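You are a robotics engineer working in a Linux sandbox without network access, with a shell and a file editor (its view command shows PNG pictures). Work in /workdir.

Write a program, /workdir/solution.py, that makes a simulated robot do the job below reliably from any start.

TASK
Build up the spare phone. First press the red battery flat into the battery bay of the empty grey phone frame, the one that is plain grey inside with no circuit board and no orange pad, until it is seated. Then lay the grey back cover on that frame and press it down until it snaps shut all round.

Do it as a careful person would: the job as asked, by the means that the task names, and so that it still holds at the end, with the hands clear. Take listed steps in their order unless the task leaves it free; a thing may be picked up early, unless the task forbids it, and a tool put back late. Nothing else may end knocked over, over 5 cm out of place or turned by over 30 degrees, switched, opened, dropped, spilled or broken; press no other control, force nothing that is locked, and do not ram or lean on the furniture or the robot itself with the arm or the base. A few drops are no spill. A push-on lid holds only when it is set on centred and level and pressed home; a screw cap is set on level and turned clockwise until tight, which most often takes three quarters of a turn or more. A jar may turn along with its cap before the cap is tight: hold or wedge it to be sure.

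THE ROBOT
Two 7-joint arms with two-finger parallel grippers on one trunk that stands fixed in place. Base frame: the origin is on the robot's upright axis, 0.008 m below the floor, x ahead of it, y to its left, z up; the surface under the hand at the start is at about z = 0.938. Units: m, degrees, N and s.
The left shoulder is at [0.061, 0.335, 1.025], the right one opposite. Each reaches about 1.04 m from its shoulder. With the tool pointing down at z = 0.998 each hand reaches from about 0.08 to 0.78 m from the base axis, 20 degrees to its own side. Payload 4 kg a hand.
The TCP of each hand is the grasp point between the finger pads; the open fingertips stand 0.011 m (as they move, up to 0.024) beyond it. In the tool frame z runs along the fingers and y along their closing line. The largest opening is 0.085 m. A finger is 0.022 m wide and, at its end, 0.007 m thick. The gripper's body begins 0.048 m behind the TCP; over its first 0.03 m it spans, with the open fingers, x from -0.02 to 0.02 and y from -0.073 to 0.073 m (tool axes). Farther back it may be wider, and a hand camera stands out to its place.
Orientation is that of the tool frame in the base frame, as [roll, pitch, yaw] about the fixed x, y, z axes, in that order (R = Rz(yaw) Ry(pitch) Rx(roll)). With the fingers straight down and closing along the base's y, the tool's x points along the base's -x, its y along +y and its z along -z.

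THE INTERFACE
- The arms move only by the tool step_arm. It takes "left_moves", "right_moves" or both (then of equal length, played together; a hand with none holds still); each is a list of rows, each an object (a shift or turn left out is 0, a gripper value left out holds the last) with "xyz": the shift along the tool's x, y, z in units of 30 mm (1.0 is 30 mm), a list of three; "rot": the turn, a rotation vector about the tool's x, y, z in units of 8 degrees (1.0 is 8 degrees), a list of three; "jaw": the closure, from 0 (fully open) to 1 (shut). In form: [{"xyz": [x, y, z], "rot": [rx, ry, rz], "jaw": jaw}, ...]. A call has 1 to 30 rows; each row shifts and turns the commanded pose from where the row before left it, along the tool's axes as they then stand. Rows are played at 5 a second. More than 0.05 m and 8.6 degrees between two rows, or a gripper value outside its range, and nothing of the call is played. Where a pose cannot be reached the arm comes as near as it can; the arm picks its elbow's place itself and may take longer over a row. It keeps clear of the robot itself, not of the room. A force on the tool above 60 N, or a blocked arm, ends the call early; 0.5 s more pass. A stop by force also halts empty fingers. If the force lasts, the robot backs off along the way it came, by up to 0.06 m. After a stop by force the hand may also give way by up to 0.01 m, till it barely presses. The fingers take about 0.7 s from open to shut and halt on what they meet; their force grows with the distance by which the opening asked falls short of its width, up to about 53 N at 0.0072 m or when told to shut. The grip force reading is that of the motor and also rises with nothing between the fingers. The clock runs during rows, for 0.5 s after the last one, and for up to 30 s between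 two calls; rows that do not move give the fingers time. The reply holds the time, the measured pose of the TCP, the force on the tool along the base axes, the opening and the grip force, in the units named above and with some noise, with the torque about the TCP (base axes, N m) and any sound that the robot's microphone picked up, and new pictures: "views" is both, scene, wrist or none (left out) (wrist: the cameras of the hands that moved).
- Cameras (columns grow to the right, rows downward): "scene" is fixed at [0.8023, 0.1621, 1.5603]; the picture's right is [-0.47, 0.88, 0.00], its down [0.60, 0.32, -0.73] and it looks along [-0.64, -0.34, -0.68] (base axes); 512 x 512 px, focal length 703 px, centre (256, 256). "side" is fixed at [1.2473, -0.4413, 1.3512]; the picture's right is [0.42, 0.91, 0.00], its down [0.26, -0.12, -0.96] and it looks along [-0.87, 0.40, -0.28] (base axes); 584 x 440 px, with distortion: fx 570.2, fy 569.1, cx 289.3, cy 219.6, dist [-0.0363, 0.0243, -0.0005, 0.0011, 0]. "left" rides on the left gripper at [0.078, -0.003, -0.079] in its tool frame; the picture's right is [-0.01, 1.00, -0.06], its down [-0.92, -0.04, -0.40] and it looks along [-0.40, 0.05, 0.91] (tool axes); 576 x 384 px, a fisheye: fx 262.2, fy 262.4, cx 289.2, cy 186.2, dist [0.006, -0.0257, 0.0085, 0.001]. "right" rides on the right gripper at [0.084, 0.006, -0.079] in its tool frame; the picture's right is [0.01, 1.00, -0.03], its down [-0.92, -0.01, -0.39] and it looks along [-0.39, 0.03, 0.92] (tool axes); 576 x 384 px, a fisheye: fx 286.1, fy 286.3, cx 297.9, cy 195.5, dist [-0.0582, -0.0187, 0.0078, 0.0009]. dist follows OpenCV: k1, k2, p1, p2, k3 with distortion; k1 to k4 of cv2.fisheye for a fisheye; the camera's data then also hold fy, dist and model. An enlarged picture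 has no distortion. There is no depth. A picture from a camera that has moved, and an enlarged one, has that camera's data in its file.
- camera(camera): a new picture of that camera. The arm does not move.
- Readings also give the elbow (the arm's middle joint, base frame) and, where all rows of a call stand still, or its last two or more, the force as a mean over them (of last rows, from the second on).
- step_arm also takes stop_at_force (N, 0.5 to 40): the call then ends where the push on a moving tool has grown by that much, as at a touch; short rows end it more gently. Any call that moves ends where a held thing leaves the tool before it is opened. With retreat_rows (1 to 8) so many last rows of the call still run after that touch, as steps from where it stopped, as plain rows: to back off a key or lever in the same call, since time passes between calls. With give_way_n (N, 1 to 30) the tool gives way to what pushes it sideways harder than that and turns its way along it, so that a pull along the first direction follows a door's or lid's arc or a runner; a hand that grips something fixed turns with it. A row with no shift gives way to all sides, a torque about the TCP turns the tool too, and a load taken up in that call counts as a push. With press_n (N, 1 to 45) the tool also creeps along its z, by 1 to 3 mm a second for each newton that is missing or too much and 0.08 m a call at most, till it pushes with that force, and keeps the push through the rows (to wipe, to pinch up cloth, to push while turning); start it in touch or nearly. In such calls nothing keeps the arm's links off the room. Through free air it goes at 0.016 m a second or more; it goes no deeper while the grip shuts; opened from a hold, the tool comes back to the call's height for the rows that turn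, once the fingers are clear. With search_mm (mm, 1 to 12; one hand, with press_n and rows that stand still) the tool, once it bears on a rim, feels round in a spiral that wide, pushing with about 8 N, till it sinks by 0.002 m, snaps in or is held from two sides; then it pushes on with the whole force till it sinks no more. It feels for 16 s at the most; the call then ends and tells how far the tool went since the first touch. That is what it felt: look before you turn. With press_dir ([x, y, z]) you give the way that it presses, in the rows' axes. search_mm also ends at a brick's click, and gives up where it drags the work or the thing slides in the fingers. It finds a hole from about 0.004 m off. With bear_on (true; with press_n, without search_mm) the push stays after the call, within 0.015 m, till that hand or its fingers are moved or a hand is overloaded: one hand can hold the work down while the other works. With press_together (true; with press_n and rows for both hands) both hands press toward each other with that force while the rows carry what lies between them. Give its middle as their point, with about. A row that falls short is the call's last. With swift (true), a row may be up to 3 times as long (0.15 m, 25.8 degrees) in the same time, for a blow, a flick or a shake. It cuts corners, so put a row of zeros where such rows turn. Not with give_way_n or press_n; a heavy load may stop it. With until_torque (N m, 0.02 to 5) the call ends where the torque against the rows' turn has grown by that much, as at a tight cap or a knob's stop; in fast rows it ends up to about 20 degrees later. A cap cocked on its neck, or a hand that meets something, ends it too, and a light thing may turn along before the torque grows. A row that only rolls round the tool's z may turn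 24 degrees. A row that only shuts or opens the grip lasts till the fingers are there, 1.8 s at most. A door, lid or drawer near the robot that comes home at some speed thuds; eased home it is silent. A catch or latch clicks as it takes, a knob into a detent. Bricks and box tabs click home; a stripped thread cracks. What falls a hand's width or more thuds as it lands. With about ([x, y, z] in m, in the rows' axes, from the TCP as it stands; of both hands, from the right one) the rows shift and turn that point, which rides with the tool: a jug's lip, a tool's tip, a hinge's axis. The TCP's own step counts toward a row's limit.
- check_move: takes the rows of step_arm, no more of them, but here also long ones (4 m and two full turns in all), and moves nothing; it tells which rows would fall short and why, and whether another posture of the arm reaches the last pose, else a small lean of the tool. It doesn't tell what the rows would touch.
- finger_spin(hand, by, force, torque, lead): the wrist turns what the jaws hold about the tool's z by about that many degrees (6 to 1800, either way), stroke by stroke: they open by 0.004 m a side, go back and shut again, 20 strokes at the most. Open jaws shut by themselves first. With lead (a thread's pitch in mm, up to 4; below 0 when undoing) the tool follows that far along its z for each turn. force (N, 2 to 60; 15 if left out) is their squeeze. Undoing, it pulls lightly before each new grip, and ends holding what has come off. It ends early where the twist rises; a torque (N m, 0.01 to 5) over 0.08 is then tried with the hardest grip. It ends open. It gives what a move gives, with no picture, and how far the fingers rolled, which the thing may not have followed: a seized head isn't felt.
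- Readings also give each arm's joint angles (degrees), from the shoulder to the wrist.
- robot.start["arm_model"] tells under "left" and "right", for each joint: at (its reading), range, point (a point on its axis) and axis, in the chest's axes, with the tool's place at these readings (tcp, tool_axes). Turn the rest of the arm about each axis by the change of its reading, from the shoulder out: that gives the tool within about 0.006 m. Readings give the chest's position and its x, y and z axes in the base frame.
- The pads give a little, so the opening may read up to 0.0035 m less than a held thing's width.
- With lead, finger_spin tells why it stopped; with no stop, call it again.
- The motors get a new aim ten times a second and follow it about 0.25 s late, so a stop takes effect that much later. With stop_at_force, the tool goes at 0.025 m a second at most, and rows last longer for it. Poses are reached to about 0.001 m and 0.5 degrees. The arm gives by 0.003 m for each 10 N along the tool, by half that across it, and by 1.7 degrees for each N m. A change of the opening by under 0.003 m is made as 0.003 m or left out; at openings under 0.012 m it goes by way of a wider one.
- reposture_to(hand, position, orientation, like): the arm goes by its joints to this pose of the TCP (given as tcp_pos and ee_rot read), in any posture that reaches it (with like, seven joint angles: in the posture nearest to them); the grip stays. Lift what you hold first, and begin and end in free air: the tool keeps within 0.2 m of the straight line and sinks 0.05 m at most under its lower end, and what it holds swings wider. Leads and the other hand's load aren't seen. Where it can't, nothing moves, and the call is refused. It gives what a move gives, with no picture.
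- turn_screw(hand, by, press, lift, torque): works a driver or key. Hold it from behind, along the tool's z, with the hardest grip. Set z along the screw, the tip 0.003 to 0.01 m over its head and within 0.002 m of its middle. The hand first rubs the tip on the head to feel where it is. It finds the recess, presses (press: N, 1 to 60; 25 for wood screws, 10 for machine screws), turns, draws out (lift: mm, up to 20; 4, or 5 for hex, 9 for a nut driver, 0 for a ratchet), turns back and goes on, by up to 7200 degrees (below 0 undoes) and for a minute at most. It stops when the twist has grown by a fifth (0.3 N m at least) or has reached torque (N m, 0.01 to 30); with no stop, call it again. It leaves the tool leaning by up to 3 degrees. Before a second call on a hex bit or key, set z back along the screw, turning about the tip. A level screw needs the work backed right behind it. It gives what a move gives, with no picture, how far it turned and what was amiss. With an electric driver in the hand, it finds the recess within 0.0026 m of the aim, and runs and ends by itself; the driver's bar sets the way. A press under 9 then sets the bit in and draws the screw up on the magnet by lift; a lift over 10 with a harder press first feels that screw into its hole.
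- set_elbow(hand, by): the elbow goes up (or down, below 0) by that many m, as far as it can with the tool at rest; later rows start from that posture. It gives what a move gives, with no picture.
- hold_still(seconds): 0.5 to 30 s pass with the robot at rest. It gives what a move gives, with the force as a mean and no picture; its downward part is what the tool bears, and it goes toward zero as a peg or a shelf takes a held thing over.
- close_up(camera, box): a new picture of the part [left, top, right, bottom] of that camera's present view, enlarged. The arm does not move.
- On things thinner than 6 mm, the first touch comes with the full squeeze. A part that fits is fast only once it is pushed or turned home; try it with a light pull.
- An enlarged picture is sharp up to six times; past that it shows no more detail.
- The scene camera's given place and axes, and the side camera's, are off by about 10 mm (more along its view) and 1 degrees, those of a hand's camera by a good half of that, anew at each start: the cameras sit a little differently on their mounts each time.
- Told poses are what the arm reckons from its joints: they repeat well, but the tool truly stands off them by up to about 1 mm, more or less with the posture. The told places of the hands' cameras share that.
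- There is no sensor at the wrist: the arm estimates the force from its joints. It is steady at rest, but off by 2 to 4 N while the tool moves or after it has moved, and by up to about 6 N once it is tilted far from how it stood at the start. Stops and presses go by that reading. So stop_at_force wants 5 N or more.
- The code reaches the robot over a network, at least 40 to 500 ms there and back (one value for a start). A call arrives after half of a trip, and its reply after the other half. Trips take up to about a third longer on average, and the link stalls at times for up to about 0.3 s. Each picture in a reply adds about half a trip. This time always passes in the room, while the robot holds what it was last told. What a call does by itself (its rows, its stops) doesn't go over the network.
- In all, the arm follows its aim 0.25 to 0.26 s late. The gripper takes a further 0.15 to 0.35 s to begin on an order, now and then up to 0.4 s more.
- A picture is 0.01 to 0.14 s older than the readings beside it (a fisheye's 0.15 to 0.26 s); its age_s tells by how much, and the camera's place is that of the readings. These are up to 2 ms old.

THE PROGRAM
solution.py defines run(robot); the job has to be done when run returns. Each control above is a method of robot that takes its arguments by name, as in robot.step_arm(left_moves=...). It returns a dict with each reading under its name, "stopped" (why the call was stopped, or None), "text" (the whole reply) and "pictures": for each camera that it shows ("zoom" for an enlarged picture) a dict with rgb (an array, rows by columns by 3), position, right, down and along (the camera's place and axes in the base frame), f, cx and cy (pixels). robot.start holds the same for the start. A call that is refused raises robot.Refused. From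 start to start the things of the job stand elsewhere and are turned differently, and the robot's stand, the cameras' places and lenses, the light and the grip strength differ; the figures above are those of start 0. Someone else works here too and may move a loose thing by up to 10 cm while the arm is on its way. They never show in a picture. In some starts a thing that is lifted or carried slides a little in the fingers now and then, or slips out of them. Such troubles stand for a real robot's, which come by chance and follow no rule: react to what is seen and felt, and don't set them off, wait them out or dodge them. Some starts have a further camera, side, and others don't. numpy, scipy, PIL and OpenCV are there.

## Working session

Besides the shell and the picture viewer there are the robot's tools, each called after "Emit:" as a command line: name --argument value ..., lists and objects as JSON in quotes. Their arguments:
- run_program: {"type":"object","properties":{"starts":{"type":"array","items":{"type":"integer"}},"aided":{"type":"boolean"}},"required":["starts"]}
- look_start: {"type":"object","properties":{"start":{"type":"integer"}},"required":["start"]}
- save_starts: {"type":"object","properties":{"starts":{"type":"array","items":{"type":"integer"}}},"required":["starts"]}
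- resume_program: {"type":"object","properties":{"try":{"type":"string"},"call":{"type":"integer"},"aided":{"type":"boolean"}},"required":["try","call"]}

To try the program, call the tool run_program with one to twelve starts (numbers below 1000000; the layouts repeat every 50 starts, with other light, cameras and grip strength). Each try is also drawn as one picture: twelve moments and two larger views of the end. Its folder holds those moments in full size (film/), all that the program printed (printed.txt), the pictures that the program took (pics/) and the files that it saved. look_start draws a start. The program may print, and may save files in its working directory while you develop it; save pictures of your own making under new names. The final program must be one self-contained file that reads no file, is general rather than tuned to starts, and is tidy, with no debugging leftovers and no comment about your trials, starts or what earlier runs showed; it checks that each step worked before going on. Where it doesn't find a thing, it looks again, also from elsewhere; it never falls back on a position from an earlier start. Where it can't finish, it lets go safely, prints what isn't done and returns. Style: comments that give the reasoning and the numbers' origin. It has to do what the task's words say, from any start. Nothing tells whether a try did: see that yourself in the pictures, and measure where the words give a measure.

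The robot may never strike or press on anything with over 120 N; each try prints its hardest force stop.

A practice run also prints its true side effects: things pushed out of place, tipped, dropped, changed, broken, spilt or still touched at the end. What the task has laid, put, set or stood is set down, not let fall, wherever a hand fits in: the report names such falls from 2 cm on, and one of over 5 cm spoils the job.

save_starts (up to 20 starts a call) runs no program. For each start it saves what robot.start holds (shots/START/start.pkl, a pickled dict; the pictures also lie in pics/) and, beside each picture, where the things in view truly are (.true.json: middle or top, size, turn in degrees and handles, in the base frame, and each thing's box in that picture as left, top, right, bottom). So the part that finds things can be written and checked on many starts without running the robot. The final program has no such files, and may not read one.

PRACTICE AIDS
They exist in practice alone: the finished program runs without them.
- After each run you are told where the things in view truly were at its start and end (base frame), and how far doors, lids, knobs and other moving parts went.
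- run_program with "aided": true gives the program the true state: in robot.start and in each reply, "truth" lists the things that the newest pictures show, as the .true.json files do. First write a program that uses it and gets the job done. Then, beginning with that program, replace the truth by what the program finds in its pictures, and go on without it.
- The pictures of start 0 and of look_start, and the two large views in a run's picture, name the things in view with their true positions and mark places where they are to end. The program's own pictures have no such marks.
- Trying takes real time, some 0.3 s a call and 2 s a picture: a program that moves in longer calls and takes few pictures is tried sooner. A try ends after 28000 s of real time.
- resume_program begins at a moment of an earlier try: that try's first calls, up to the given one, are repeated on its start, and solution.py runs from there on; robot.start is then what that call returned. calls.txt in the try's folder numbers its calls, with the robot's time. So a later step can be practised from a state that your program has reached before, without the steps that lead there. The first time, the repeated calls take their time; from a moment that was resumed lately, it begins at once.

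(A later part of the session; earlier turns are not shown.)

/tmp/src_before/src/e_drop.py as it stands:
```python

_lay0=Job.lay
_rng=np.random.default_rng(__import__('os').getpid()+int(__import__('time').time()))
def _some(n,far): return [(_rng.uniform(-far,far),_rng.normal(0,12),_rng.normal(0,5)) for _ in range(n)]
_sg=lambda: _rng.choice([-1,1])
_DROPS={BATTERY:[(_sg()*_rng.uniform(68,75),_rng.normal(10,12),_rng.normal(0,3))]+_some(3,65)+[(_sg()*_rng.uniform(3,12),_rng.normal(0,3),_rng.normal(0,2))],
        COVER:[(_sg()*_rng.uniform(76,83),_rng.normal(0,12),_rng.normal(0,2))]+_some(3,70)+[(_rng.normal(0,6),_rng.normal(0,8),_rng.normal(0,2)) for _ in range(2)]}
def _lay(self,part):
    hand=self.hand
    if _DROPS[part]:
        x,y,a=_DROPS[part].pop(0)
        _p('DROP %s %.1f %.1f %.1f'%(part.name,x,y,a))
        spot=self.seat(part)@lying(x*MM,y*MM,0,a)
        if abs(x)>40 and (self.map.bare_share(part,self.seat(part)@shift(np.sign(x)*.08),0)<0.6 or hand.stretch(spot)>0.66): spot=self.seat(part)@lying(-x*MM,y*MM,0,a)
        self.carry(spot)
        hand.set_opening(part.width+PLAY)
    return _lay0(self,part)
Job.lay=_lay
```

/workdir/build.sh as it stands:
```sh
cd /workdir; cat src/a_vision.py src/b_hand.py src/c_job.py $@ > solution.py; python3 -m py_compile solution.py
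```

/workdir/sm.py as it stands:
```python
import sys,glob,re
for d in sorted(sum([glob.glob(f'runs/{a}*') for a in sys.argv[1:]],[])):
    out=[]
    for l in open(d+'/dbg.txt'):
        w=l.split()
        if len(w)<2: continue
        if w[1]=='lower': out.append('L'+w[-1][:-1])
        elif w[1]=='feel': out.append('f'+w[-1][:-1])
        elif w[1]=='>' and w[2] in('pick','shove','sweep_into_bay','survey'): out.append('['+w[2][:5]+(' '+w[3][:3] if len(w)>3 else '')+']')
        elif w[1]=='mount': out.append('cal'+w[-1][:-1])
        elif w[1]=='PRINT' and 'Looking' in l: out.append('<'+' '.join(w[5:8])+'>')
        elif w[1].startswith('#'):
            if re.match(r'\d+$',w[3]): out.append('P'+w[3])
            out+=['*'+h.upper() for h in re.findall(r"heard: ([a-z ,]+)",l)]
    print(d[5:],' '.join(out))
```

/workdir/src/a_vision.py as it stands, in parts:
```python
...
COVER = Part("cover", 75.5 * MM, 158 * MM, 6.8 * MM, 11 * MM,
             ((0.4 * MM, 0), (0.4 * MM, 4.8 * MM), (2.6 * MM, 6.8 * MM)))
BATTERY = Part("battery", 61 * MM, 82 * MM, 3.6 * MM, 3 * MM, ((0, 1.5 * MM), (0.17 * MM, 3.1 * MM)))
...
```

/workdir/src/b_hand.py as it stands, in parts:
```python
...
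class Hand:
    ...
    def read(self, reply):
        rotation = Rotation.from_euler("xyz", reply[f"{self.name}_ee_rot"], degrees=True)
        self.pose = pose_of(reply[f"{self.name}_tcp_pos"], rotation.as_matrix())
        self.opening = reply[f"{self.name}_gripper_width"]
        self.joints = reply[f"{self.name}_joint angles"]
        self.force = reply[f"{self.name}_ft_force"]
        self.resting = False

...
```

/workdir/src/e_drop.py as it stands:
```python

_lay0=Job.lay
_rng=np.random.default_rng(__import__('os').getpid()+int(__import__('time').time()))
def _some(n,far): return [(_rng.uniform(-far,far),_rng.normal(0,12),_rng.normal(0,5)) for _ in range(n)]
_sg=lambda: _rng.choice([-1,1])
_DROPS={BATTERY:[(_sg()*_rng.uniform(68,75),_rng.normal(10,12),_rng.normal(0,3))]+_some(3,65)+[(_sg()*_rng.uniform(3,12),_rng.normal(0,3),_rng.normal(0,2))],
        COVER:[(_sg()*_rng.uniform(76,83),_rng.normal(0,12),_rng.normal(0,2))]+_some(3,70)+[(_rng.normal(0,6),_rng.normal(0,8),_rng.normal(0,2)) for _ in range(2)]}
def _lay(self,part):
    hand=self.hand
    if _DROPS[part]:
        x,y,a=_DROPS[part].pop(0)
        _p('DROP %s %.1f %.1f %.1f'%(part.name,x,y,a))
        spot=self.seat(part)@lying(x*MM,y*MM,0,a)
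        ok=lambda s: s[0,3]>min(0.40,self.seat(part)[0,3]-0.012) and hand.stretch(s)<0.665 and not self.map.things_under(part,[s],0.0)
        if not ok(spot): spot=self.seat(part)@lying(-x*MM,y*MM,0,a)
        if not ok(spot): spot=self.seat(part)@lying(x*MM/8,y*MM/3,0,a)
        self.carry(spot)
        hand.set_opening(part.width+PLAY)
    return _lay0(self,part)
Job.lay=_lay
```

```bash
cd /workdir && python3 - <<'E'
s=open('src/e_drop.py').read()
i=s.index('_DROPS={'); j=s.index('def _lay(')
s2=s[:i]+'''_DROPS={BATTERY:_some(2,50)+[(_rng.normal(0,5),_rng.normal(0,15),_rng.normal(0,8))],
        COVER:_some(2,60)+[(_rng.normal(0,6),_rng.normal(0,10),_rng.normal(0,6)) for _ in range(4)]}
'''+s[j:]
open('src/e_drop3.py','w').write(s2)
E
sh build.sh src/e_drop3.py src/x_debug.py
```

```text
(no output)
```

Emit:
run_program --starts '[150,153,156,161,164,167]'

```text
start 150: the program ran to its end; ended at 605 s after 395 calls; force stops 0; side effects: none; picture: runs/037_start150/film.png
truly, at the start (base frame, m): spare phone frame middle [0.42, -0.027, 0.941], turned -96.0 degrees; red phone battery middle [0.425, 0.13, 0.94], turned 87.0 degrees; grey back cover middle [0.446, -0.195, 0.941], turned -175.0 degrees; scrap shield can middle [0.603, 0.081, 0.946], turned 106.0 degrees; scrap shield can middle [0.598, 0.063, 0.946], turned -134.0 degrees; steel scrap dish middle [0.606, 0.071, 0.947], turned 106.0 degrees; scrap shield can middle [0.617, 0.068, 0.946], turned -14.0 degrees; corroded green board middle [0.62, 0.232, 0.939], turned -174.0 degrees; battery bracket middle [0.603, -0.119, 0.945], turned to 0.0 degrees (shut 0.0, open 95.0); cleaner start button middle [0.705, 0.197, 1.011], slid to -0.0 (shut 0.0, open 0.003);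 black phone under repair middle [0.625, -0.123, 0.941], turned 139.0 degrees; hot plate dial middle [0.706, 0.025, 0.996], turned to 0.0 degrees (shut 0.0, open 90.0); green phone battery middle [0.638, -0.108, 0.942], turned 139.0 degrees; black back cover middle [0.609, -0.361, 0.942], turned 173.0 degrees; customer phone middle [0.609, -0.361, 0.941], turned 173.0 degrees
truly, at the end (base frame, m): spare phone frame middle [0.424, -0.025, 0.941], turned -96.0 degrees; alcohol dispenser dish middle [0.61, -0.499, 1.023], slid to -0.0 (shut 0.0, open 0.005); alcohol dispenser middle [0.61, -0.499, 0.977], turned 94.0 degrees; phone power key middle [0.57, -0.377, 0.941], slid to -0.0 (shut 0.0, open 0.001); black back cover middle [0.609, -0.361, 0.942], turned 173.0 degrees; customer phone middle [0.609, -0.361, 0.941], turned 173.0 degrees; blue opening pick middle [0.746, -0.451, 0.948], turned 106.0 degrees; corroded green board middle [0.62, 0.232, 0.939], turned -174.0 degrees; phone middle frame middle [0.732, -0.356, 0.95], turned 179.0 degrees; soldering iron lead middle [0.689, 0.67, 0.942]; cleaner start button middle [0.705, 0.197, 1.011], slid to -0.0 (shut 0.0, open 0.003); small green antenna board middle [0.747, -0.288, 0.952], turned 179.0 degrees; curing lamp button middle [0.816, 0.351, 1.007], slid to -0.0 (shut 0.0, open 0.003); blue keypad board middle [0.812, -0.512, 0.95], turned 100.0 degrees; charging port board middle [0.796, -0.36, 0.948], turned 74.0 degrees
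truly, parts that move: battery bracket turns from 0 (shut) to 95 (open) degrees: 0 at the start, 0 to 0 on the way, 0 at the end; cleaner start button slides from 0 (shut) to 3 (open) mm: -0 at the start, -0 to -0 on the way, -0 at the end; hot plate dial turns from 0 (shut) to 90 (open) degrees: 0 at the start, 0 to 0 on the way, 0 at the end; cleaner lid turns from 0 (shut) to 100 (open) degrees: -0 at the start, -0 to -0 on the way, -0 at the end; phone power key slides from 0 (shut) to 1 (open) mm: -0 at the start, -0 to -0 on the way, -0 at the end; alcohol dispenser dish slides from 0 (shut) to 5 (open) mm: -0 at the start, -0 to -0 on the way, -0 at the end; curing lamp button slides from 0 (shut) to 3 (open) mm: -0 at the start, -0 to -0 on the way, -0 at the end
Looking again: the battery slipped out of the fingers.
Looking again: the battery slipped out of the fingers.
Looking again: the battery slipped out of the fingers.
The battery is pressed home, with a snap; its top is 5.9 to 6.1 mm above the table.
Looking again: the cover slipped out of the fingers.
Looking again: the cover slipped out of the fingers.
Looking again: the cover slipped out of the fingers.
Looking again: the cover slipped out of the fingers.
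Looking again: the cover was laid down to be gripped anew.
Looking again: the cover slipped out of the fingers.
Looking again: the cover slipped out of the fingers.
Looking again: the cover was laid down to be gripped anew.
The cover is pressed home, with a snap; its top is 7.2 to 7.6 mm above the table.

start 153: the program ran to its end; ended at 771 s after 478 calls; force stops 0; side effects: spare frame was pushed out of place; picture: runs/037_start153/film.png
truly, at the start (base frame, m): spare phone frame middle [0.545, 0.176, 0.935], turned 15.0 degrees; red phone battery middle [0.442, 0.198, 0.934], turned 88.0 degrees; grey back cover middle [0.475, -0.122, 0.936], turned -165.0 degrees; scrap shield can middle [0.628, 0.201, 0.94], turned -142.0 degrees; scrap shield can middle [0.635, 0.219, 0.94], turned 98.0 degrees; steel scrap dish middle [0.637, 0.208, 0.942], turned 98.0 degrees; scrap shield can middle [0.647, 0.204, 0.94], turned -22.0 degrees; corroded green board middle [0.619, 0.345, 0.933], turned 176.0 degrees; cleaner start button middle [0.711, 0.312, 1.005], slid to -0.0 (shut 0.0, open 0.003); hot plate dial middle [0.73, 0.141, 0.99], turned to 0.0 degrees (shut 0.0, open 90.0); battery bracket middle [0.647, -0.009, 0.939], turned to 0.0 degrees (shut 0.0, open 95.0); black phone under repair middle [0.669, -0.015, 0.936], turned 135.0 degrees; phone power key middle [0.63, -0.259, 0.935], slid to -0.0 (shut 0.0, open 0.001); green phone battery middle [0.683, 0.0, 0.936], turned 135.0 degrees; black back cover middle [0.671, -0.245, 0.936], turned 171.0 degrees; customer phone middle [0.671, -0.245, 0.935], turned 171.0 degrees
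truly, at the end (base frame, m): spare phone frame middle [0.56, 0.229, 0.935], turned 11.0 degrees; alcohol dispenser dish middle [0.657, -0.435, 1.018], slid to -0.0 (shut 0.0, open 0.005); alcohol dispenser middle [0.657, -0.435, 0.971], turned 85.0 degrees; corroded green board middle [0.619, 0.345, 0.933], turned 176.0 degrees; cleaner start button middle [0.711, 0.312, 1.005], slid to -0.0 (shut 0.0, open 0.003); grey back cover middle [0.56, 0.229, 0.936], turned 12.0 degrees; phone power key middle [0.63, -0.259, 0.935], slid to -0.0 (shut 0.0, open 0.001); red phone battery middle [0.564, 0.209, 0.936], turned 12.0 degrees; scrap shield can middle [0.622, 0.211, 0.94], turned 81.0 degrees; black back cover middle [0.671, -0.245, 0.936], turned 171.0 degrees; customer phone middle [0.671, -0.245, 0.935], turned 171.0 degrees; scrap shield can middle [0.625, 0.198, 0.94], turned -151.0 degrees; steel scrap dish middle [0.643, 0.208, 0.942], turned 94.0 degrees; cleaner lid middle [0.822, 0.357, 1.028], turned to -0.0 degrees (shut 0.0, open 100.0); scrap shield can middle [0.635, 0.189, 0.94], turned -23.0 degrees; ultrasonic cleaner middle [0.797, 0.356, 0.978], turned -88.0 degrees
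truly, parts that move: cleaner start button slides from 0 (shut) to 3 (open) mm: -0 at the start, -0 to -0 on the way, -0 at the end; hot plate dial turns from 0 (shut) to 90 (open) degrees: 0 at the start, 0 to 0 on the way, 0 at the end; battery bracket turns from 0 (shut) to 95 (open) degrees: 0 at the start, 0 to 0 on the way, 0 at the end; phone power key slides from 0 (shut) to 1 (open) mm: -0 at the start, -0 to -0 on the way, -0 at the end; alcohol dispenser dish slides from 0 (shut) to 5 (open) mm: -0 at the start, -0 to -0 on the way, -0 at the end; cleaner lid turns from 0 (shut) to 100 (open) degrees: -0 at the start, -0 to -0 on the way, -0 at the end
Looking again: the battery slipped out of the fingers.
Looking again: the battery slipped out of the fingers.
Looking again: the battery had to be pushed to a better place.
Looking again: the battery slipped out of the fingers.
The battery is pressed home, with a snap; its top is 5.5 to 5.8 mm above the table.
Looking again: the cover slipped out of the fingers.
Looking again: the cover slipped out of the fingers.
Looking again: the cover was laid down to be gripped anew.
Looking again: the cover slipped out of the fingers.
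Looking again: the cover was laid down to be gripped anew.
Looking again: the cover slipped out of the fingers.
Looking again: the cover was laid down to be gripped anew.
Looking again: the cover slipped out of the fingers.
Looking again: the cover was laid down to be gripped anew.
Looking again: the cover slipped out of the fingers.
The cover is pressed home, with a snap; its top is 7.4 to 7.5 mm above the table.

start 156: the program ran to its end; ended at 943 s after 593 calls; force stops 0; side effects: none; picture: runs/037_start156/film.png
truly, at the start (base frame, m): spare phone frame middle [0.527, -0.063, 0.928], turned -96.0 degrees; red phone battery middle [0.521, 0.106, 0.927], turned 99.0 degrees; grey back cover middle [0.522, -0.213, 0.929], turned 168.0 degrees; scrap shield can middle [0.679, 0.071, 0.934], turned -155.0 degrees; scrap shield can middle [0.69, 0.087, 0.934], turned 85.0 degrees; steel scrap dish middle [0.689, 0.076, 0.935], turned 85.0 degrees; scrap shield can middle [0.698, 0.069, 0.934], turned -35.0 degrees; corroded green board middle [0.714, 0.228, 0.927], turned 167.0 degrees; battery bracket middle [0.676, -0.119, 0.932], turned to 0.0 degrees (shut 0.0, open 95.0); phone power key middle [0.645, -0.385, 0.928], slid to -0.0 (shut 0.0, open 0.001); black phone under repair middle [0.698, -0.125, 0.929], turned 136.0 degrees; cleaner start button middle [0.794, 0.19, 0.999], slid to -0.0 (shut 0.0, open 0.003); green phone battery middle [0.712, -0.11, 0.929], turned 136.0 degrees; black back cover middle [0.686, -0.378, 0.929], turned 162.0 degrees; customer phone middle [0.686, -0.378, 0.928], turned 162.0 degrees; hot plate dial middle [0.793, 0.017, 0.983], turned to 0.0 degrees (shut 0.0, open 90.0)
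truly, at the end (base frame, m): spare phone frame middle [0.597, -0.04, 0.928], turned -92.0 degrees; alcohol dispenser dish middle [0.642, -0.538, 1.011], slid to -0.0 (shut 0.0, open 0.005); alcohol dispenser middle [0.642, -0.538, 0.964], turned 94.0 degrees; phone power key middle [0.645, -0.385, 0.928], slid to -0.0 (shut 0.0, open 0.001); black back cover middle [0.686, -0.378, 0.929], turned 162.0 degrees; customer phone middle [0.686, -0.378, 0.928], turned 162.0 degrees
truly, parts that move: battery bracket turns from 0 (shut) to 95 (open) degrees: 0 at the start, 0 to 0 on the way, 0 at the end; phone power key slides from 0 (shut) to 1 (open) mm: -0 at the start, -0 to -0 on the way, -0 at the end; cleaner start button slides from 0 (shut) to 3 (open) mm: -0 at the start, -0 to -0 on the way, -0 at the end; hot plate dial turns from 0 (shut) to 90 (open) degrees: 0 at the start, 0 to 0 on the way, 0 at the end; bracket screw turns from 0 (shut) to 720 (open) degrees: 0 at the start, 0 to 0 on the way, 0 at the end; alcohol dispenser dish slides from 0 (shut) to 5 (open) mm: -0 at the start, -0 to -0 on the way, -0 at the end; cleaner lid turns from 0 (shut) to 100 (open) degrees: -0 at the start, -0 to -0 on the way, -0 at the end
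Looking again: the battery slipped out of the fingers.
Looking again: the battery slipped out of the fingers.
Looking again: the battery slipped out of the fingers.
Looking again: the battery had to be pushed to a better place.
Looking again: the battery had to be pushed to a better place.
Looking again: the battery slipped out of the fingers.
Looking again: the battery had to be pushed to a better place.
The battery is pressed home, with a snap; its top is 5.6 to 5.8 mm above the table.
Looking again: the cover slipped out of the fingers.
Looking again: the cover slipped out of the fingers.
Looking again: the cover slipped out of the fingers.
Looking again: the cover slipped out of the fingers.
Looking again: the cover slipped out of the fingers.
Looking again: the cover was laid down to be gripped anew.
Looking again: the cover slipped out of the fingers.
Looking again: the cover slipped out of the fingers.
Looking again: the cover was laid down to be gripped anew.
Looking again: the cover slipped out of the fingers.
Looking again: the cover slipped out of the fingers.
The cover is pressed home, with a snap; its top is 7.2 to 7.4 mm above the table.

start 161: the program ran to its end; ended at 689 s after 432 calls; force stops 0; side effects: none; picture: runs/037_start161/film.png
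truly, at the start (base frame, m): spare phone frame middle [0.43, 0.071, 0.934], turned 122.0 degrees; red phone battery middle [0.415, 0.214, 0.933], turned 93.0 degrees; scrap shield can middle [0.567, 0.208, 0.94], turned -156.0 degrees; scrap shield can middle [0.578, 0.224, 0.94], turned 84.0 degrees; steel scrap dish middle [0.577, 0.213, 0.941], turned 84.0 degrees; grey back cover middle [0.453, -0.108, 0.935], turned -176.0 degrees; scrap shield can middle [0.586, 0.206, 0.94], turned -36.0 degrees; corroded green board middle [0.564, 0.359, 0.932], turned 180.0 degrees; cleaner start button middle [0.658, 0.334, 1.004], slid to -0.0 (shut 0.0, open 0.003); hot plate dial middle [0.688, 0.164, 0.989], turned to 0.0 degrees (shut 0.0, open 90.0); green phone battery middle [0.603, 0.007, 0.935], turned -123.0 degrees; black phone under repair middle [0.62, -0.004, 0.935], turned -123.0 degrees; battery bracket middle [0.619, -0.027, 0.938], turned to 0.0 degrees (shut 0.0, open 95.0); black back cover middle [0.651, -0.243, 0.935], turned -176.0 degrees; customer phone middle [0.651, -0.243, 0.934], turned -176.0 degrees; ultrasonic cleaner middle [0.74, 0.383, 0.977], turned -84.0 degrees
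truly, at the end (base frame, m): spare phone frame middle [0.43, 0.075, 0.934], turned 122.0 degrees; alcohol dispenser dish middle [0.651, -0.39, 1.017], slid to -0.0 (shut 0.0, open 0.005); alcohol dispenser middle [0.651, -0.39, 0.97], turned 55.0 degrees; phone power key middle [0.615, -0.265, 0.934], slid to -0.0 (shut 0.0, open 0.001); steel scrap dish middle [0.577, 0.213, 0.941], turned 84.0 degrees; black back cover middle [0.651, -0.243, 0.935], turned -176.0 degrees; customer phone middle [0.651, -0.243, 0.934], turned -176.0 degrees
truly, parts that move: cleaner start button slides from 0 (shut) to 3 (open) mm: -0 at the start, -0 to -0 on the way, -0 at the end; hot plate dial turns from 0 (shut) to 90 (open) degrees: 0 at the start, 0 to 0 on the way, 0 at the end; battery bracket turns from 0 (shut) to 95 (open) degrees: 0 at the start, 0 to 0 on the way, 0 at the end; alcohol dispenser dish slides from 0 (shut) to 5 (open) mm: -0 at the start, -0 to -0 on the way, -0 at the end; phone power key slides from 0 (shut) to 1 (open) mm: -0 at the start, -0 to -0 on the way, -0 at the end; bracket screw turns from 0 (shut) to 720 (open) degrees: 0 at the start, 0 to 0 on the way, 0 at the end; curing lamp button slides from 0 (shut) to 3 (open) mm: -0 at the start, -0 to -0 on the way, -0 at the end; cleaner lid turns from 0 (shut) to 100 (open) degrees: -0 at the start, -0 to -0 on the way, -0 at the end
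Looking again: the battery slipped out of the fingers.
Looking again: the battery slipped out of the fingers.
Looking again: the battery slipped out of the fingers.
The battery is pressed home, with a snap; its top is 5.6 to 5.7 mm above the table.
Looking again: the cover slipped out of the fingers.
Looking again: the cover slipped out of the fingers.
Looking again: the cover was laid down to be gripped anew.
Looking again: the cover slipped out of the fingers.
Looking again: the cover slipped out of the fingers.
Looking again: the cover slipped out of the fingers.
Looking again: the cover was laid down to be gripped anew.
Looking again: the cover slipped out of the fingers.
Looking again: the cover was laid down to be gripped anew.
Looking again: the cover slipped out of the fingers.
The cover is pressed home, with a snap; its top is 7.3 to 7.4 mm above the table.

start 164: the program ran to its end; ended at 561 s after 377 calls; force stops 0; side effects: none; picture: runs/037_start164/film.png
truly, at the start (base frame, m): spare phone frame middle [0.349, -0.016, 0.939], turned -161.0 degrees; red phone battery middle [0.414, 0.113, 0.938], turned 75.0 degrees; grey back cover middle [0.444, -0.216, 0.94], turned 168.0 degrees; scrap shield can middle [0.572, 0.09, 0.944], turned 170.0 degrees; steel scrap dish middle [0.583, 0.088, 0.946], turned 50.0 degrees; scrap shield can middle [0.587, 0.078, 0.944], turned -70.0 degrees; scrap shield can middle [0.59, 0.096, 0.944], turned 50.0 degrees; corroded green board middle [0.604, 0.247, 0.937], turned 166.0 degrees; cleaner start button middle [0.69, 0.208, 1.009], slid to -0.0 (shut 0.0, open 0.003); hot plate dial middle [0.704, 0.037, 0.994], turned to 0.0 degrees (shut 0.0, open 90.0); battery bracket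 middle [0.615, -0.129, 0.943], turned to 0.0 degrees (shut 0.0, open 95.0); green phone battery middle [0.632, -0.097, 0.94], turned -175.0 degrees; black phone under repair middle [0.634, -0.117, 0.94], turned -175.0 degrees; black back cover middle [0.633, -0.352, 0.94], turned 171.0 degrees; customer phone middle [0.633, -0.352, 0.939], turned 171.0 degrees
truly, at the end (base frame, m): spare phone frame middle [0.405, -0.021, 0.939], turned -162.0 degrees; alcohol dispenser dish middle [0.628, -0.492, 1.022], slid to -0.0 (shut 0.0, open 0.005); alcohol dispenser middle [0.628, -0.492, 0.975], turned 90.0 degrees; black back cover middle [0.633, -0.352, 0.94], turned 171.0 degrees; customer phone middle [0.633, -0.352, 0.939], turned 171.0 degrees; corroded green board middle [0.604, 0.247, 0.937], turned 166.0 degrees; soldering iron lead middle [0.639, 0.679, 0.94]; curing lamp button middle [0.789, 0.37, 1.005], slid to -0.0 (shut 0.0, open 0.003); cleaner start button middle [0.69, 0.208, 1.009], slid to -0.0 (shut 0.0, open 0.003); blue opening pick middle [0.779, -0.435, 0.946], turned 111.0 degrees; phone middle frame middle [0.758, -0.341, 0.948], turned -176.0 degrees; battery charger middle [0.808, 0.545, 0.946], turned -89.0 degrees; cleaner lid middle [0.803, 0.25, 1.032], turned to -0.0 degrees (shut 0.0, open 100.0)
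truly, parts that move: cleaner start button slides from 0 (shut) to 3 (open) mm: -0 at the start, -0 to -0 on the way, -0 at the end; hot plate dial turns from 0 (shut) to 90 (open) degrees: 0 at the start, 0 to 0 on the way, 0 at the end; battery bracket turns from 0 (shut) to 95 (open) degrees: 0 at the start, 0 to 0 on the way, 0 at the end; cleaner lid turns from 0 (shut) to 100 (open) degrees: -0 at the start, -0 to -0 on the way, -0 at the end; curing lamp button slides from 0 (shut) to 3 (open) mm: -0 at the start, -0 to -0 on the way, -0 at the end; alcohol dispenser dish slides from 0 (shut) to 5 (open) mm: -0 at the start, -0 to -0 on the way, -0 at the end; bracket screw turns from 0 (shut) to 720 (open) degrees: 0 at the start, 0 to 0 on the way, 0 at the end
Looking again: the battery slipped out of the fingers.
Looking again: the battery slipped out of the fingers.
Looking again: the battery slipped out of the fingers.
Looking again: the battery slipped out of the fingers.
The battery is pressed home, with a snap; its top is 5.5 to 5.7 mm above the table.
Looking again: the cover slipped out of the fingers.
Looking again: the cover was laid down to be gripped anew.
Looking again: the cover slipped out of the fingers.
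Looking again: the cover slipped out of the fingers.
Looking again: the cover slipped out of the fingers.
Looking again: the cover slipped out of the fingers.
Looking again: the cover slipped out of the fingers.
The cover is pressed home, with a snap; its top is 7.3 to 7.5 mm above the table.

start 167: the program ran to its end; ended at 657 s after 371 calls; force stops 0; side effects: none; picture: runs/037_start167/film.png
truly, at the start (base frame, m): spare phone frame middle [0.352, -0.057, 0.943], turned 174.0 degrees; grey back cover middle [0.446, -0.094, 0.944], turned 176.0 degrees; black back cover middle [0.648, -0.232, 0.944], turned -179.0 degrees; customer phone middle [0.648, -0.232, 0.943], turned -179.0 degrees; red phone battery middle [0.414, 0.219, 0.942], turned 100.0 degrees; battery bracket middle [0.626, -0.034, 0.947], turned to 0.0 degrees (shut 0.0, open 95.0); green phone battery middle [0.617, 0.002, 0.944], turned -133.0 degrees; black phone under repair middle [0.631, -0.011, 0.943], turned -133.0 degrees; alcohol dispenser dish middle [0.644, -0.422, 1.026], slid to -0.0 (shut 0.0, open 0.005); scrap shield can middle [0.543, 0.223, 0.948], turned 149.0 degrees; alcohol dispenser middle [0.644, -0.422, 0.979], turned 123.0 degrees; scrap shield can middle [0.552, 0.207, 0.948], turned -91.0 degrees; steel scrap dish middle [0.552, 0.218, 0.95], turned 149.0 degrees; scrap shield can middle [0.562, 0.223, 0.948], turned 29.0 degrees; phone middle frame middle [0.775, -0.215, 0.952], turned -173.0 degrees; corroded green board middle [0.583, 0.374, 0.941], turned -157.0 degrees
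truly, at the end (base frame, m): spare phone frame middle [0.352, -0.058, 0.943], turned 174.0 degrees; alcohol dispenser dish middle [0.644, -0.422, 1.026], slid to -0.0 (shut 0.0, open 0.005); alcohol dispenser middle [0.644, -0.422, 0.979], turned 123.0 degrees; corroded green board middle [0.583, 0.374, 0.941], turned -157.0 degrees; scrap shield can middle [0.543, 0.223, 0.948], turned 149.0 degrees; scrap shield can middle [0.562, 0.223, 0.948], turned 29.0 degrees; steel scrap dish middle [0.552, 0.218, 0.95], turned 149.0 degrees; phone power key middle [0.611, -0.253, 0.943], slid to -0.0 (shut 0.0, open 0.001); scrap shield can middle [0.552, 0.207, 0.948], turned -91.0 degrees; cleaner lid middle [0.788, 0.377, 1.036], turned to -0.0 degrees (shut 0.0, open 100.0); ultrasonic cleaner middle [0.762, 0.376, 0.986], turned -86.0 degrees; black back cover middle [0.648, -0.232, 0.944], turned -179.0 degrees; customer phone middle [0.648, -0.232, 0.943], turned -179.0 degrees; curing lamp tray middle [0.801, 0.539, 0.953], slid to 0.0 (shut 0.0, open 0.175); soldering iron lead middle [0.601, 0.797, 0.944]; hot plate dial middle [0.701, 0.159, 0.998], turned to 0.0 degrees (shut 0.0, open 90.0)
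truly, parts that move: battery bracket turns from 0 (shut) to 95 (open) degrees: 0 at the start, 0 to 0 on the way, 0 at the end; alcohol dispenser dish slides from 0 (shut) to 5 (open) mm: -0 at the start, -0 to -0 on the way, -0 at the end; hot plate dial turns from 0 (shut) to 90 (open) degrees: 0 at the start, 0 to 0 on the way, 0 at the end; cleaner start button slides from 0 (shut) to 3 (open) mm: -0 at the start, -0 to -0 on the way, -0 at the end; phone power key slides from 0 (shut) to 1 (open) mm: -0 at the start, -0 to -0 on the way, -0 at the end; curing lamp button slides from 0 (shut) to 3 (open) mm: -0 at the start, -0 to -0 on the way, -0 at the end; cleaner lid turns from 0 (shut) to 100 (open) degrees: -0 at the start, -0 to -0 on the way, -0 at the end; curing lamp tray slides from 0 (shut) to 175 (open) mm: 0 at the start, 0 to 0 on the way, 0 at the end
Looking again: the battery slipped out of the fingers.
Looking again: the battery slipped out of the fingers.
Looking again: the battery slipped out of the fingers.
The battery is pressed home, with a snap; its top is 5.7 to 5.8 mm above the table.
Looking again: the cover slipped out of the fingers.
Looking again: the cover was laid down to be gripped anew.
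Looking again: the cover slipped out of the fingers.
Looking again: the cover slipped out of the fingers.
Looking again: the cover slipped out of the fingers.
Looking again: the cover was laid down to be gripped anew.
Looking again: the cover slipped out of the fingers.
Looking again: the cover slipped out of the fingers.
The cover is pressed home, with a snap; its top is 7.5 to 7.8 mm above the table.
```

```bash
cd /workdir && ls && python3 sm.py 037 | head -80 && cat runs/037_start153/printed.txt | head -150
```

```text
__pycache__
astdiff.py
ba0.py
ba1.pkl
ba1.py
ba2.py
ba3.py
build.sh
dat.py
ed.py
fr.py
lg.py
lg2.py
lib0.py
lint.py
mont.py
mounts.pkl
off.py
old
pics
runs
shots
sm.py
solution.py
src
start0
t1.pkl
t1.py
t10.py
t11.py
t12.py
t13.py
t14.py
t15.py
t16.py
t17.py
t18.py
t19.py
t2.py
t20.py
t21.py
t22.py
t23.py
t24.py
t25.py
t26.py
t27.py
t28.py
t29.py
t3.py
t30.py
t31.py
t32.py
t33.py
t34.py
t35.py
t36.py
t37.py
t38.py
t39.py
t4.py
t5.py
t6.py
t7.py
t8.py
t9.py
tr.sh
tt.py
037_start150 [surve] cal0.11 [pick bat] <battery slipped out> [pick bat] <battery slipped out> [pick bat] <battery slipped out> [pick bat] L5.1 *SNAP f5.9 P20 f5.9 f6.1 P20 f6.1 f5.8 P20 f6.0 cal0.08 [pick cov] <cover slipped out> [pick cov] <cover slipped out> [pick cov] <cover slipped out> [pick cov] <cover slipped out> [pick cov] L0.1 <cover was laid> [pick cov] <cover slipped out> [pick cov] <cover slipped out> f13.1 [pick cov] L0.0 <cover was laid> [pick cov] L6.0 L1.4 f8.8 P20 *SNAP f7.2 f7.5 P20 f7.4 f7.3 P20 f7.6
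037_start153 [surve] cal0.08 [pick bat] <battery slipped out> [pick bat] <battery slipped out> [pick bat] [shove bat] f5.8 <battery had to> [pick bat] <battery slipped out> [pick bat] L5.2 f6.7 P20 *SNAP f5.5 f5.7 P20 f5.7 f5.7 P20 f5.8 [pick cov] <cover slipped out> [pick cov] <cover slipped out> [pick cov] L0.1 <cover was laid> [pick cov] <cover slipped out> f13.0 [pick cov] L0.2 <cover was laid> [pick cov] <cover slipped out> [pick cov] L0.2 <cover was laid> [pick cov] <cover slipped out> [pick cov] L0.3 <cover was laid> cal0.11 [pick cov] <cover slipped out> [pick cov] *SNAP L0.3 f7.5 P20 f7.4 f7.6 P20 f7.5 f7.6 P20 f7.5
037_start156 [surve] cal0.14 [pick bat] <battery slipped out> [pick bat] <battery slipped out> [pick bat] <battery slipped out> [pick bat] [sweep] <battery had to> [pick bat] [sweep] <battery had to> [pick bat] <battery slipped out> [pick bat] [shove bat] f5.6 <battery had to> [pick bat] L5.6 f7.0 P20 *SNAP f5.6 f5.7 P20 f5.8 f5.6 P20 f5.7 cal0.14 [pick cov] <cover slipped out> [pick cov] <cover slipped out> [pick cov] <cover slipped out> [pick cov] <cover slipped out> f12.8 [pick cov] <cover slipped out> [pick cov] L0.1 <cover was laid> [pick cov] <cover slipped out> [pick cov] <cover slipped out> [pick cov] L-0.1 <cover was laid> [pick cov] <cover slipped out> [pick cov] <cover slipped out> [pick cov] *SNAP L1.2 f7.4 P20 f7.2 f7.1 P20 f7.3 f7.2 P20 f7.4
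037_start161 [surve] cal0.07 [pick bat] <battery slipped out> [pick bat] <battery slipped out> [pick bat] <battery slipped out> [pick bat] L5.6 *SNAP f5.7 P20 f5.6 f5.7 P20 f5.7 f5.6 P20 f5.7 [pick cov] <cover slipped out> [pick cov] <cover slipped out> [pick cov] L0.4 <cover was laid> [pick cov] <cover slipped out> [pick cov] <cover slipped out> [pick cov] <cover slipped out> [pick cov] L0.6 <cover was laid> [pick cov] <cover slipped out> f13.0 [pick cov] L1.4 <cover was laid> [pick cov] <cover slipped out> [pick cov] L7.6 L3.7 L1.4 f8.6 P20 *SNAP f7.3 f7.4 P20 f7.4 f7.4 P20 f7.3
037_start164 [surve] cal0.07 [pick bat] <battery slipped out> [pick bat] <battery slipped out> [pick bat] <battery slipped out> [pick bat] <battery slipped out> [pick bat] L5.4 f6.7 P20 *SNAP f5.5 f5.8 P20 f5.6 f5.9 P20 f5.7 [pick cov] <cover slipped out> [pick cov] L0.2 <cover was laid> [pick cov] <cover slipped out> [pick cov] <cover slipped out> [pick cov] <cover slipped out> [pick cov] <cover slipped out> [pick cov] <cover slipped out> [pick cov] L1.6 f8.7 P20 f8.7 P36 *SNAP f7.3 f7.5 P20 f7.4 f7.6 P20 f7.5
037_start167 [surve] cal0.16 [pick bat] <battery slipped out> [pick bat] <battery slipped out> [pick bat] <battery slipped out> [pick bat] L5.2 f7.2 P20 f7.1 P36 *SNAP f5.8 f5.6 P20 f5.8 f5.8 P20 f5.7 [pick cov] <cover slipped out> [pick cov] L0.3 <cover was laid> [pick cov] <cover slipped out> [pick cov] <cover slipped out> [pick cov] <cover slipped out> [pick cov] L0.4 <cover was laid> [pick cov] <cover slipped out> [pick cov] <cover slipped out> f13.1 [pick cov] L1.8 f8.8 P20 *SNAP f7.7 f7.5 P20 f7.8 f7.8 P20 f7.5
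Looking again: the battery slipped out of the fingers.
Looking again: the battery slipped out of the fingers.
Looking again: the battery had to be pushed to a better place.
Looking again: the battery slipped out of the fingers.
The battery is pressed home, with a snap; its top is 5.5 to 5.8 mm above the table.
Looking again: the cover slipped out of the fingers.
Looking again: the cover slipped out of the fingers.
Looking again: the cover was laid down to be gripped anew.
Looking again: the cover slipped out of the fingers.
Looking again: the cover was laid down to be gripped anew.
Looking again: the cover slipped out of the fingers.
Looking again: the cover was laid down to be gripped anew.
Looking again: the cover slipped out of the fingers.
Looking again: the cover was laid down to be gripped anew.
Looking again: the cover slipped out of the fingers.
The cover is pressed home, with a snap; its top is 7.4 to 7.5 mm above the table.
```

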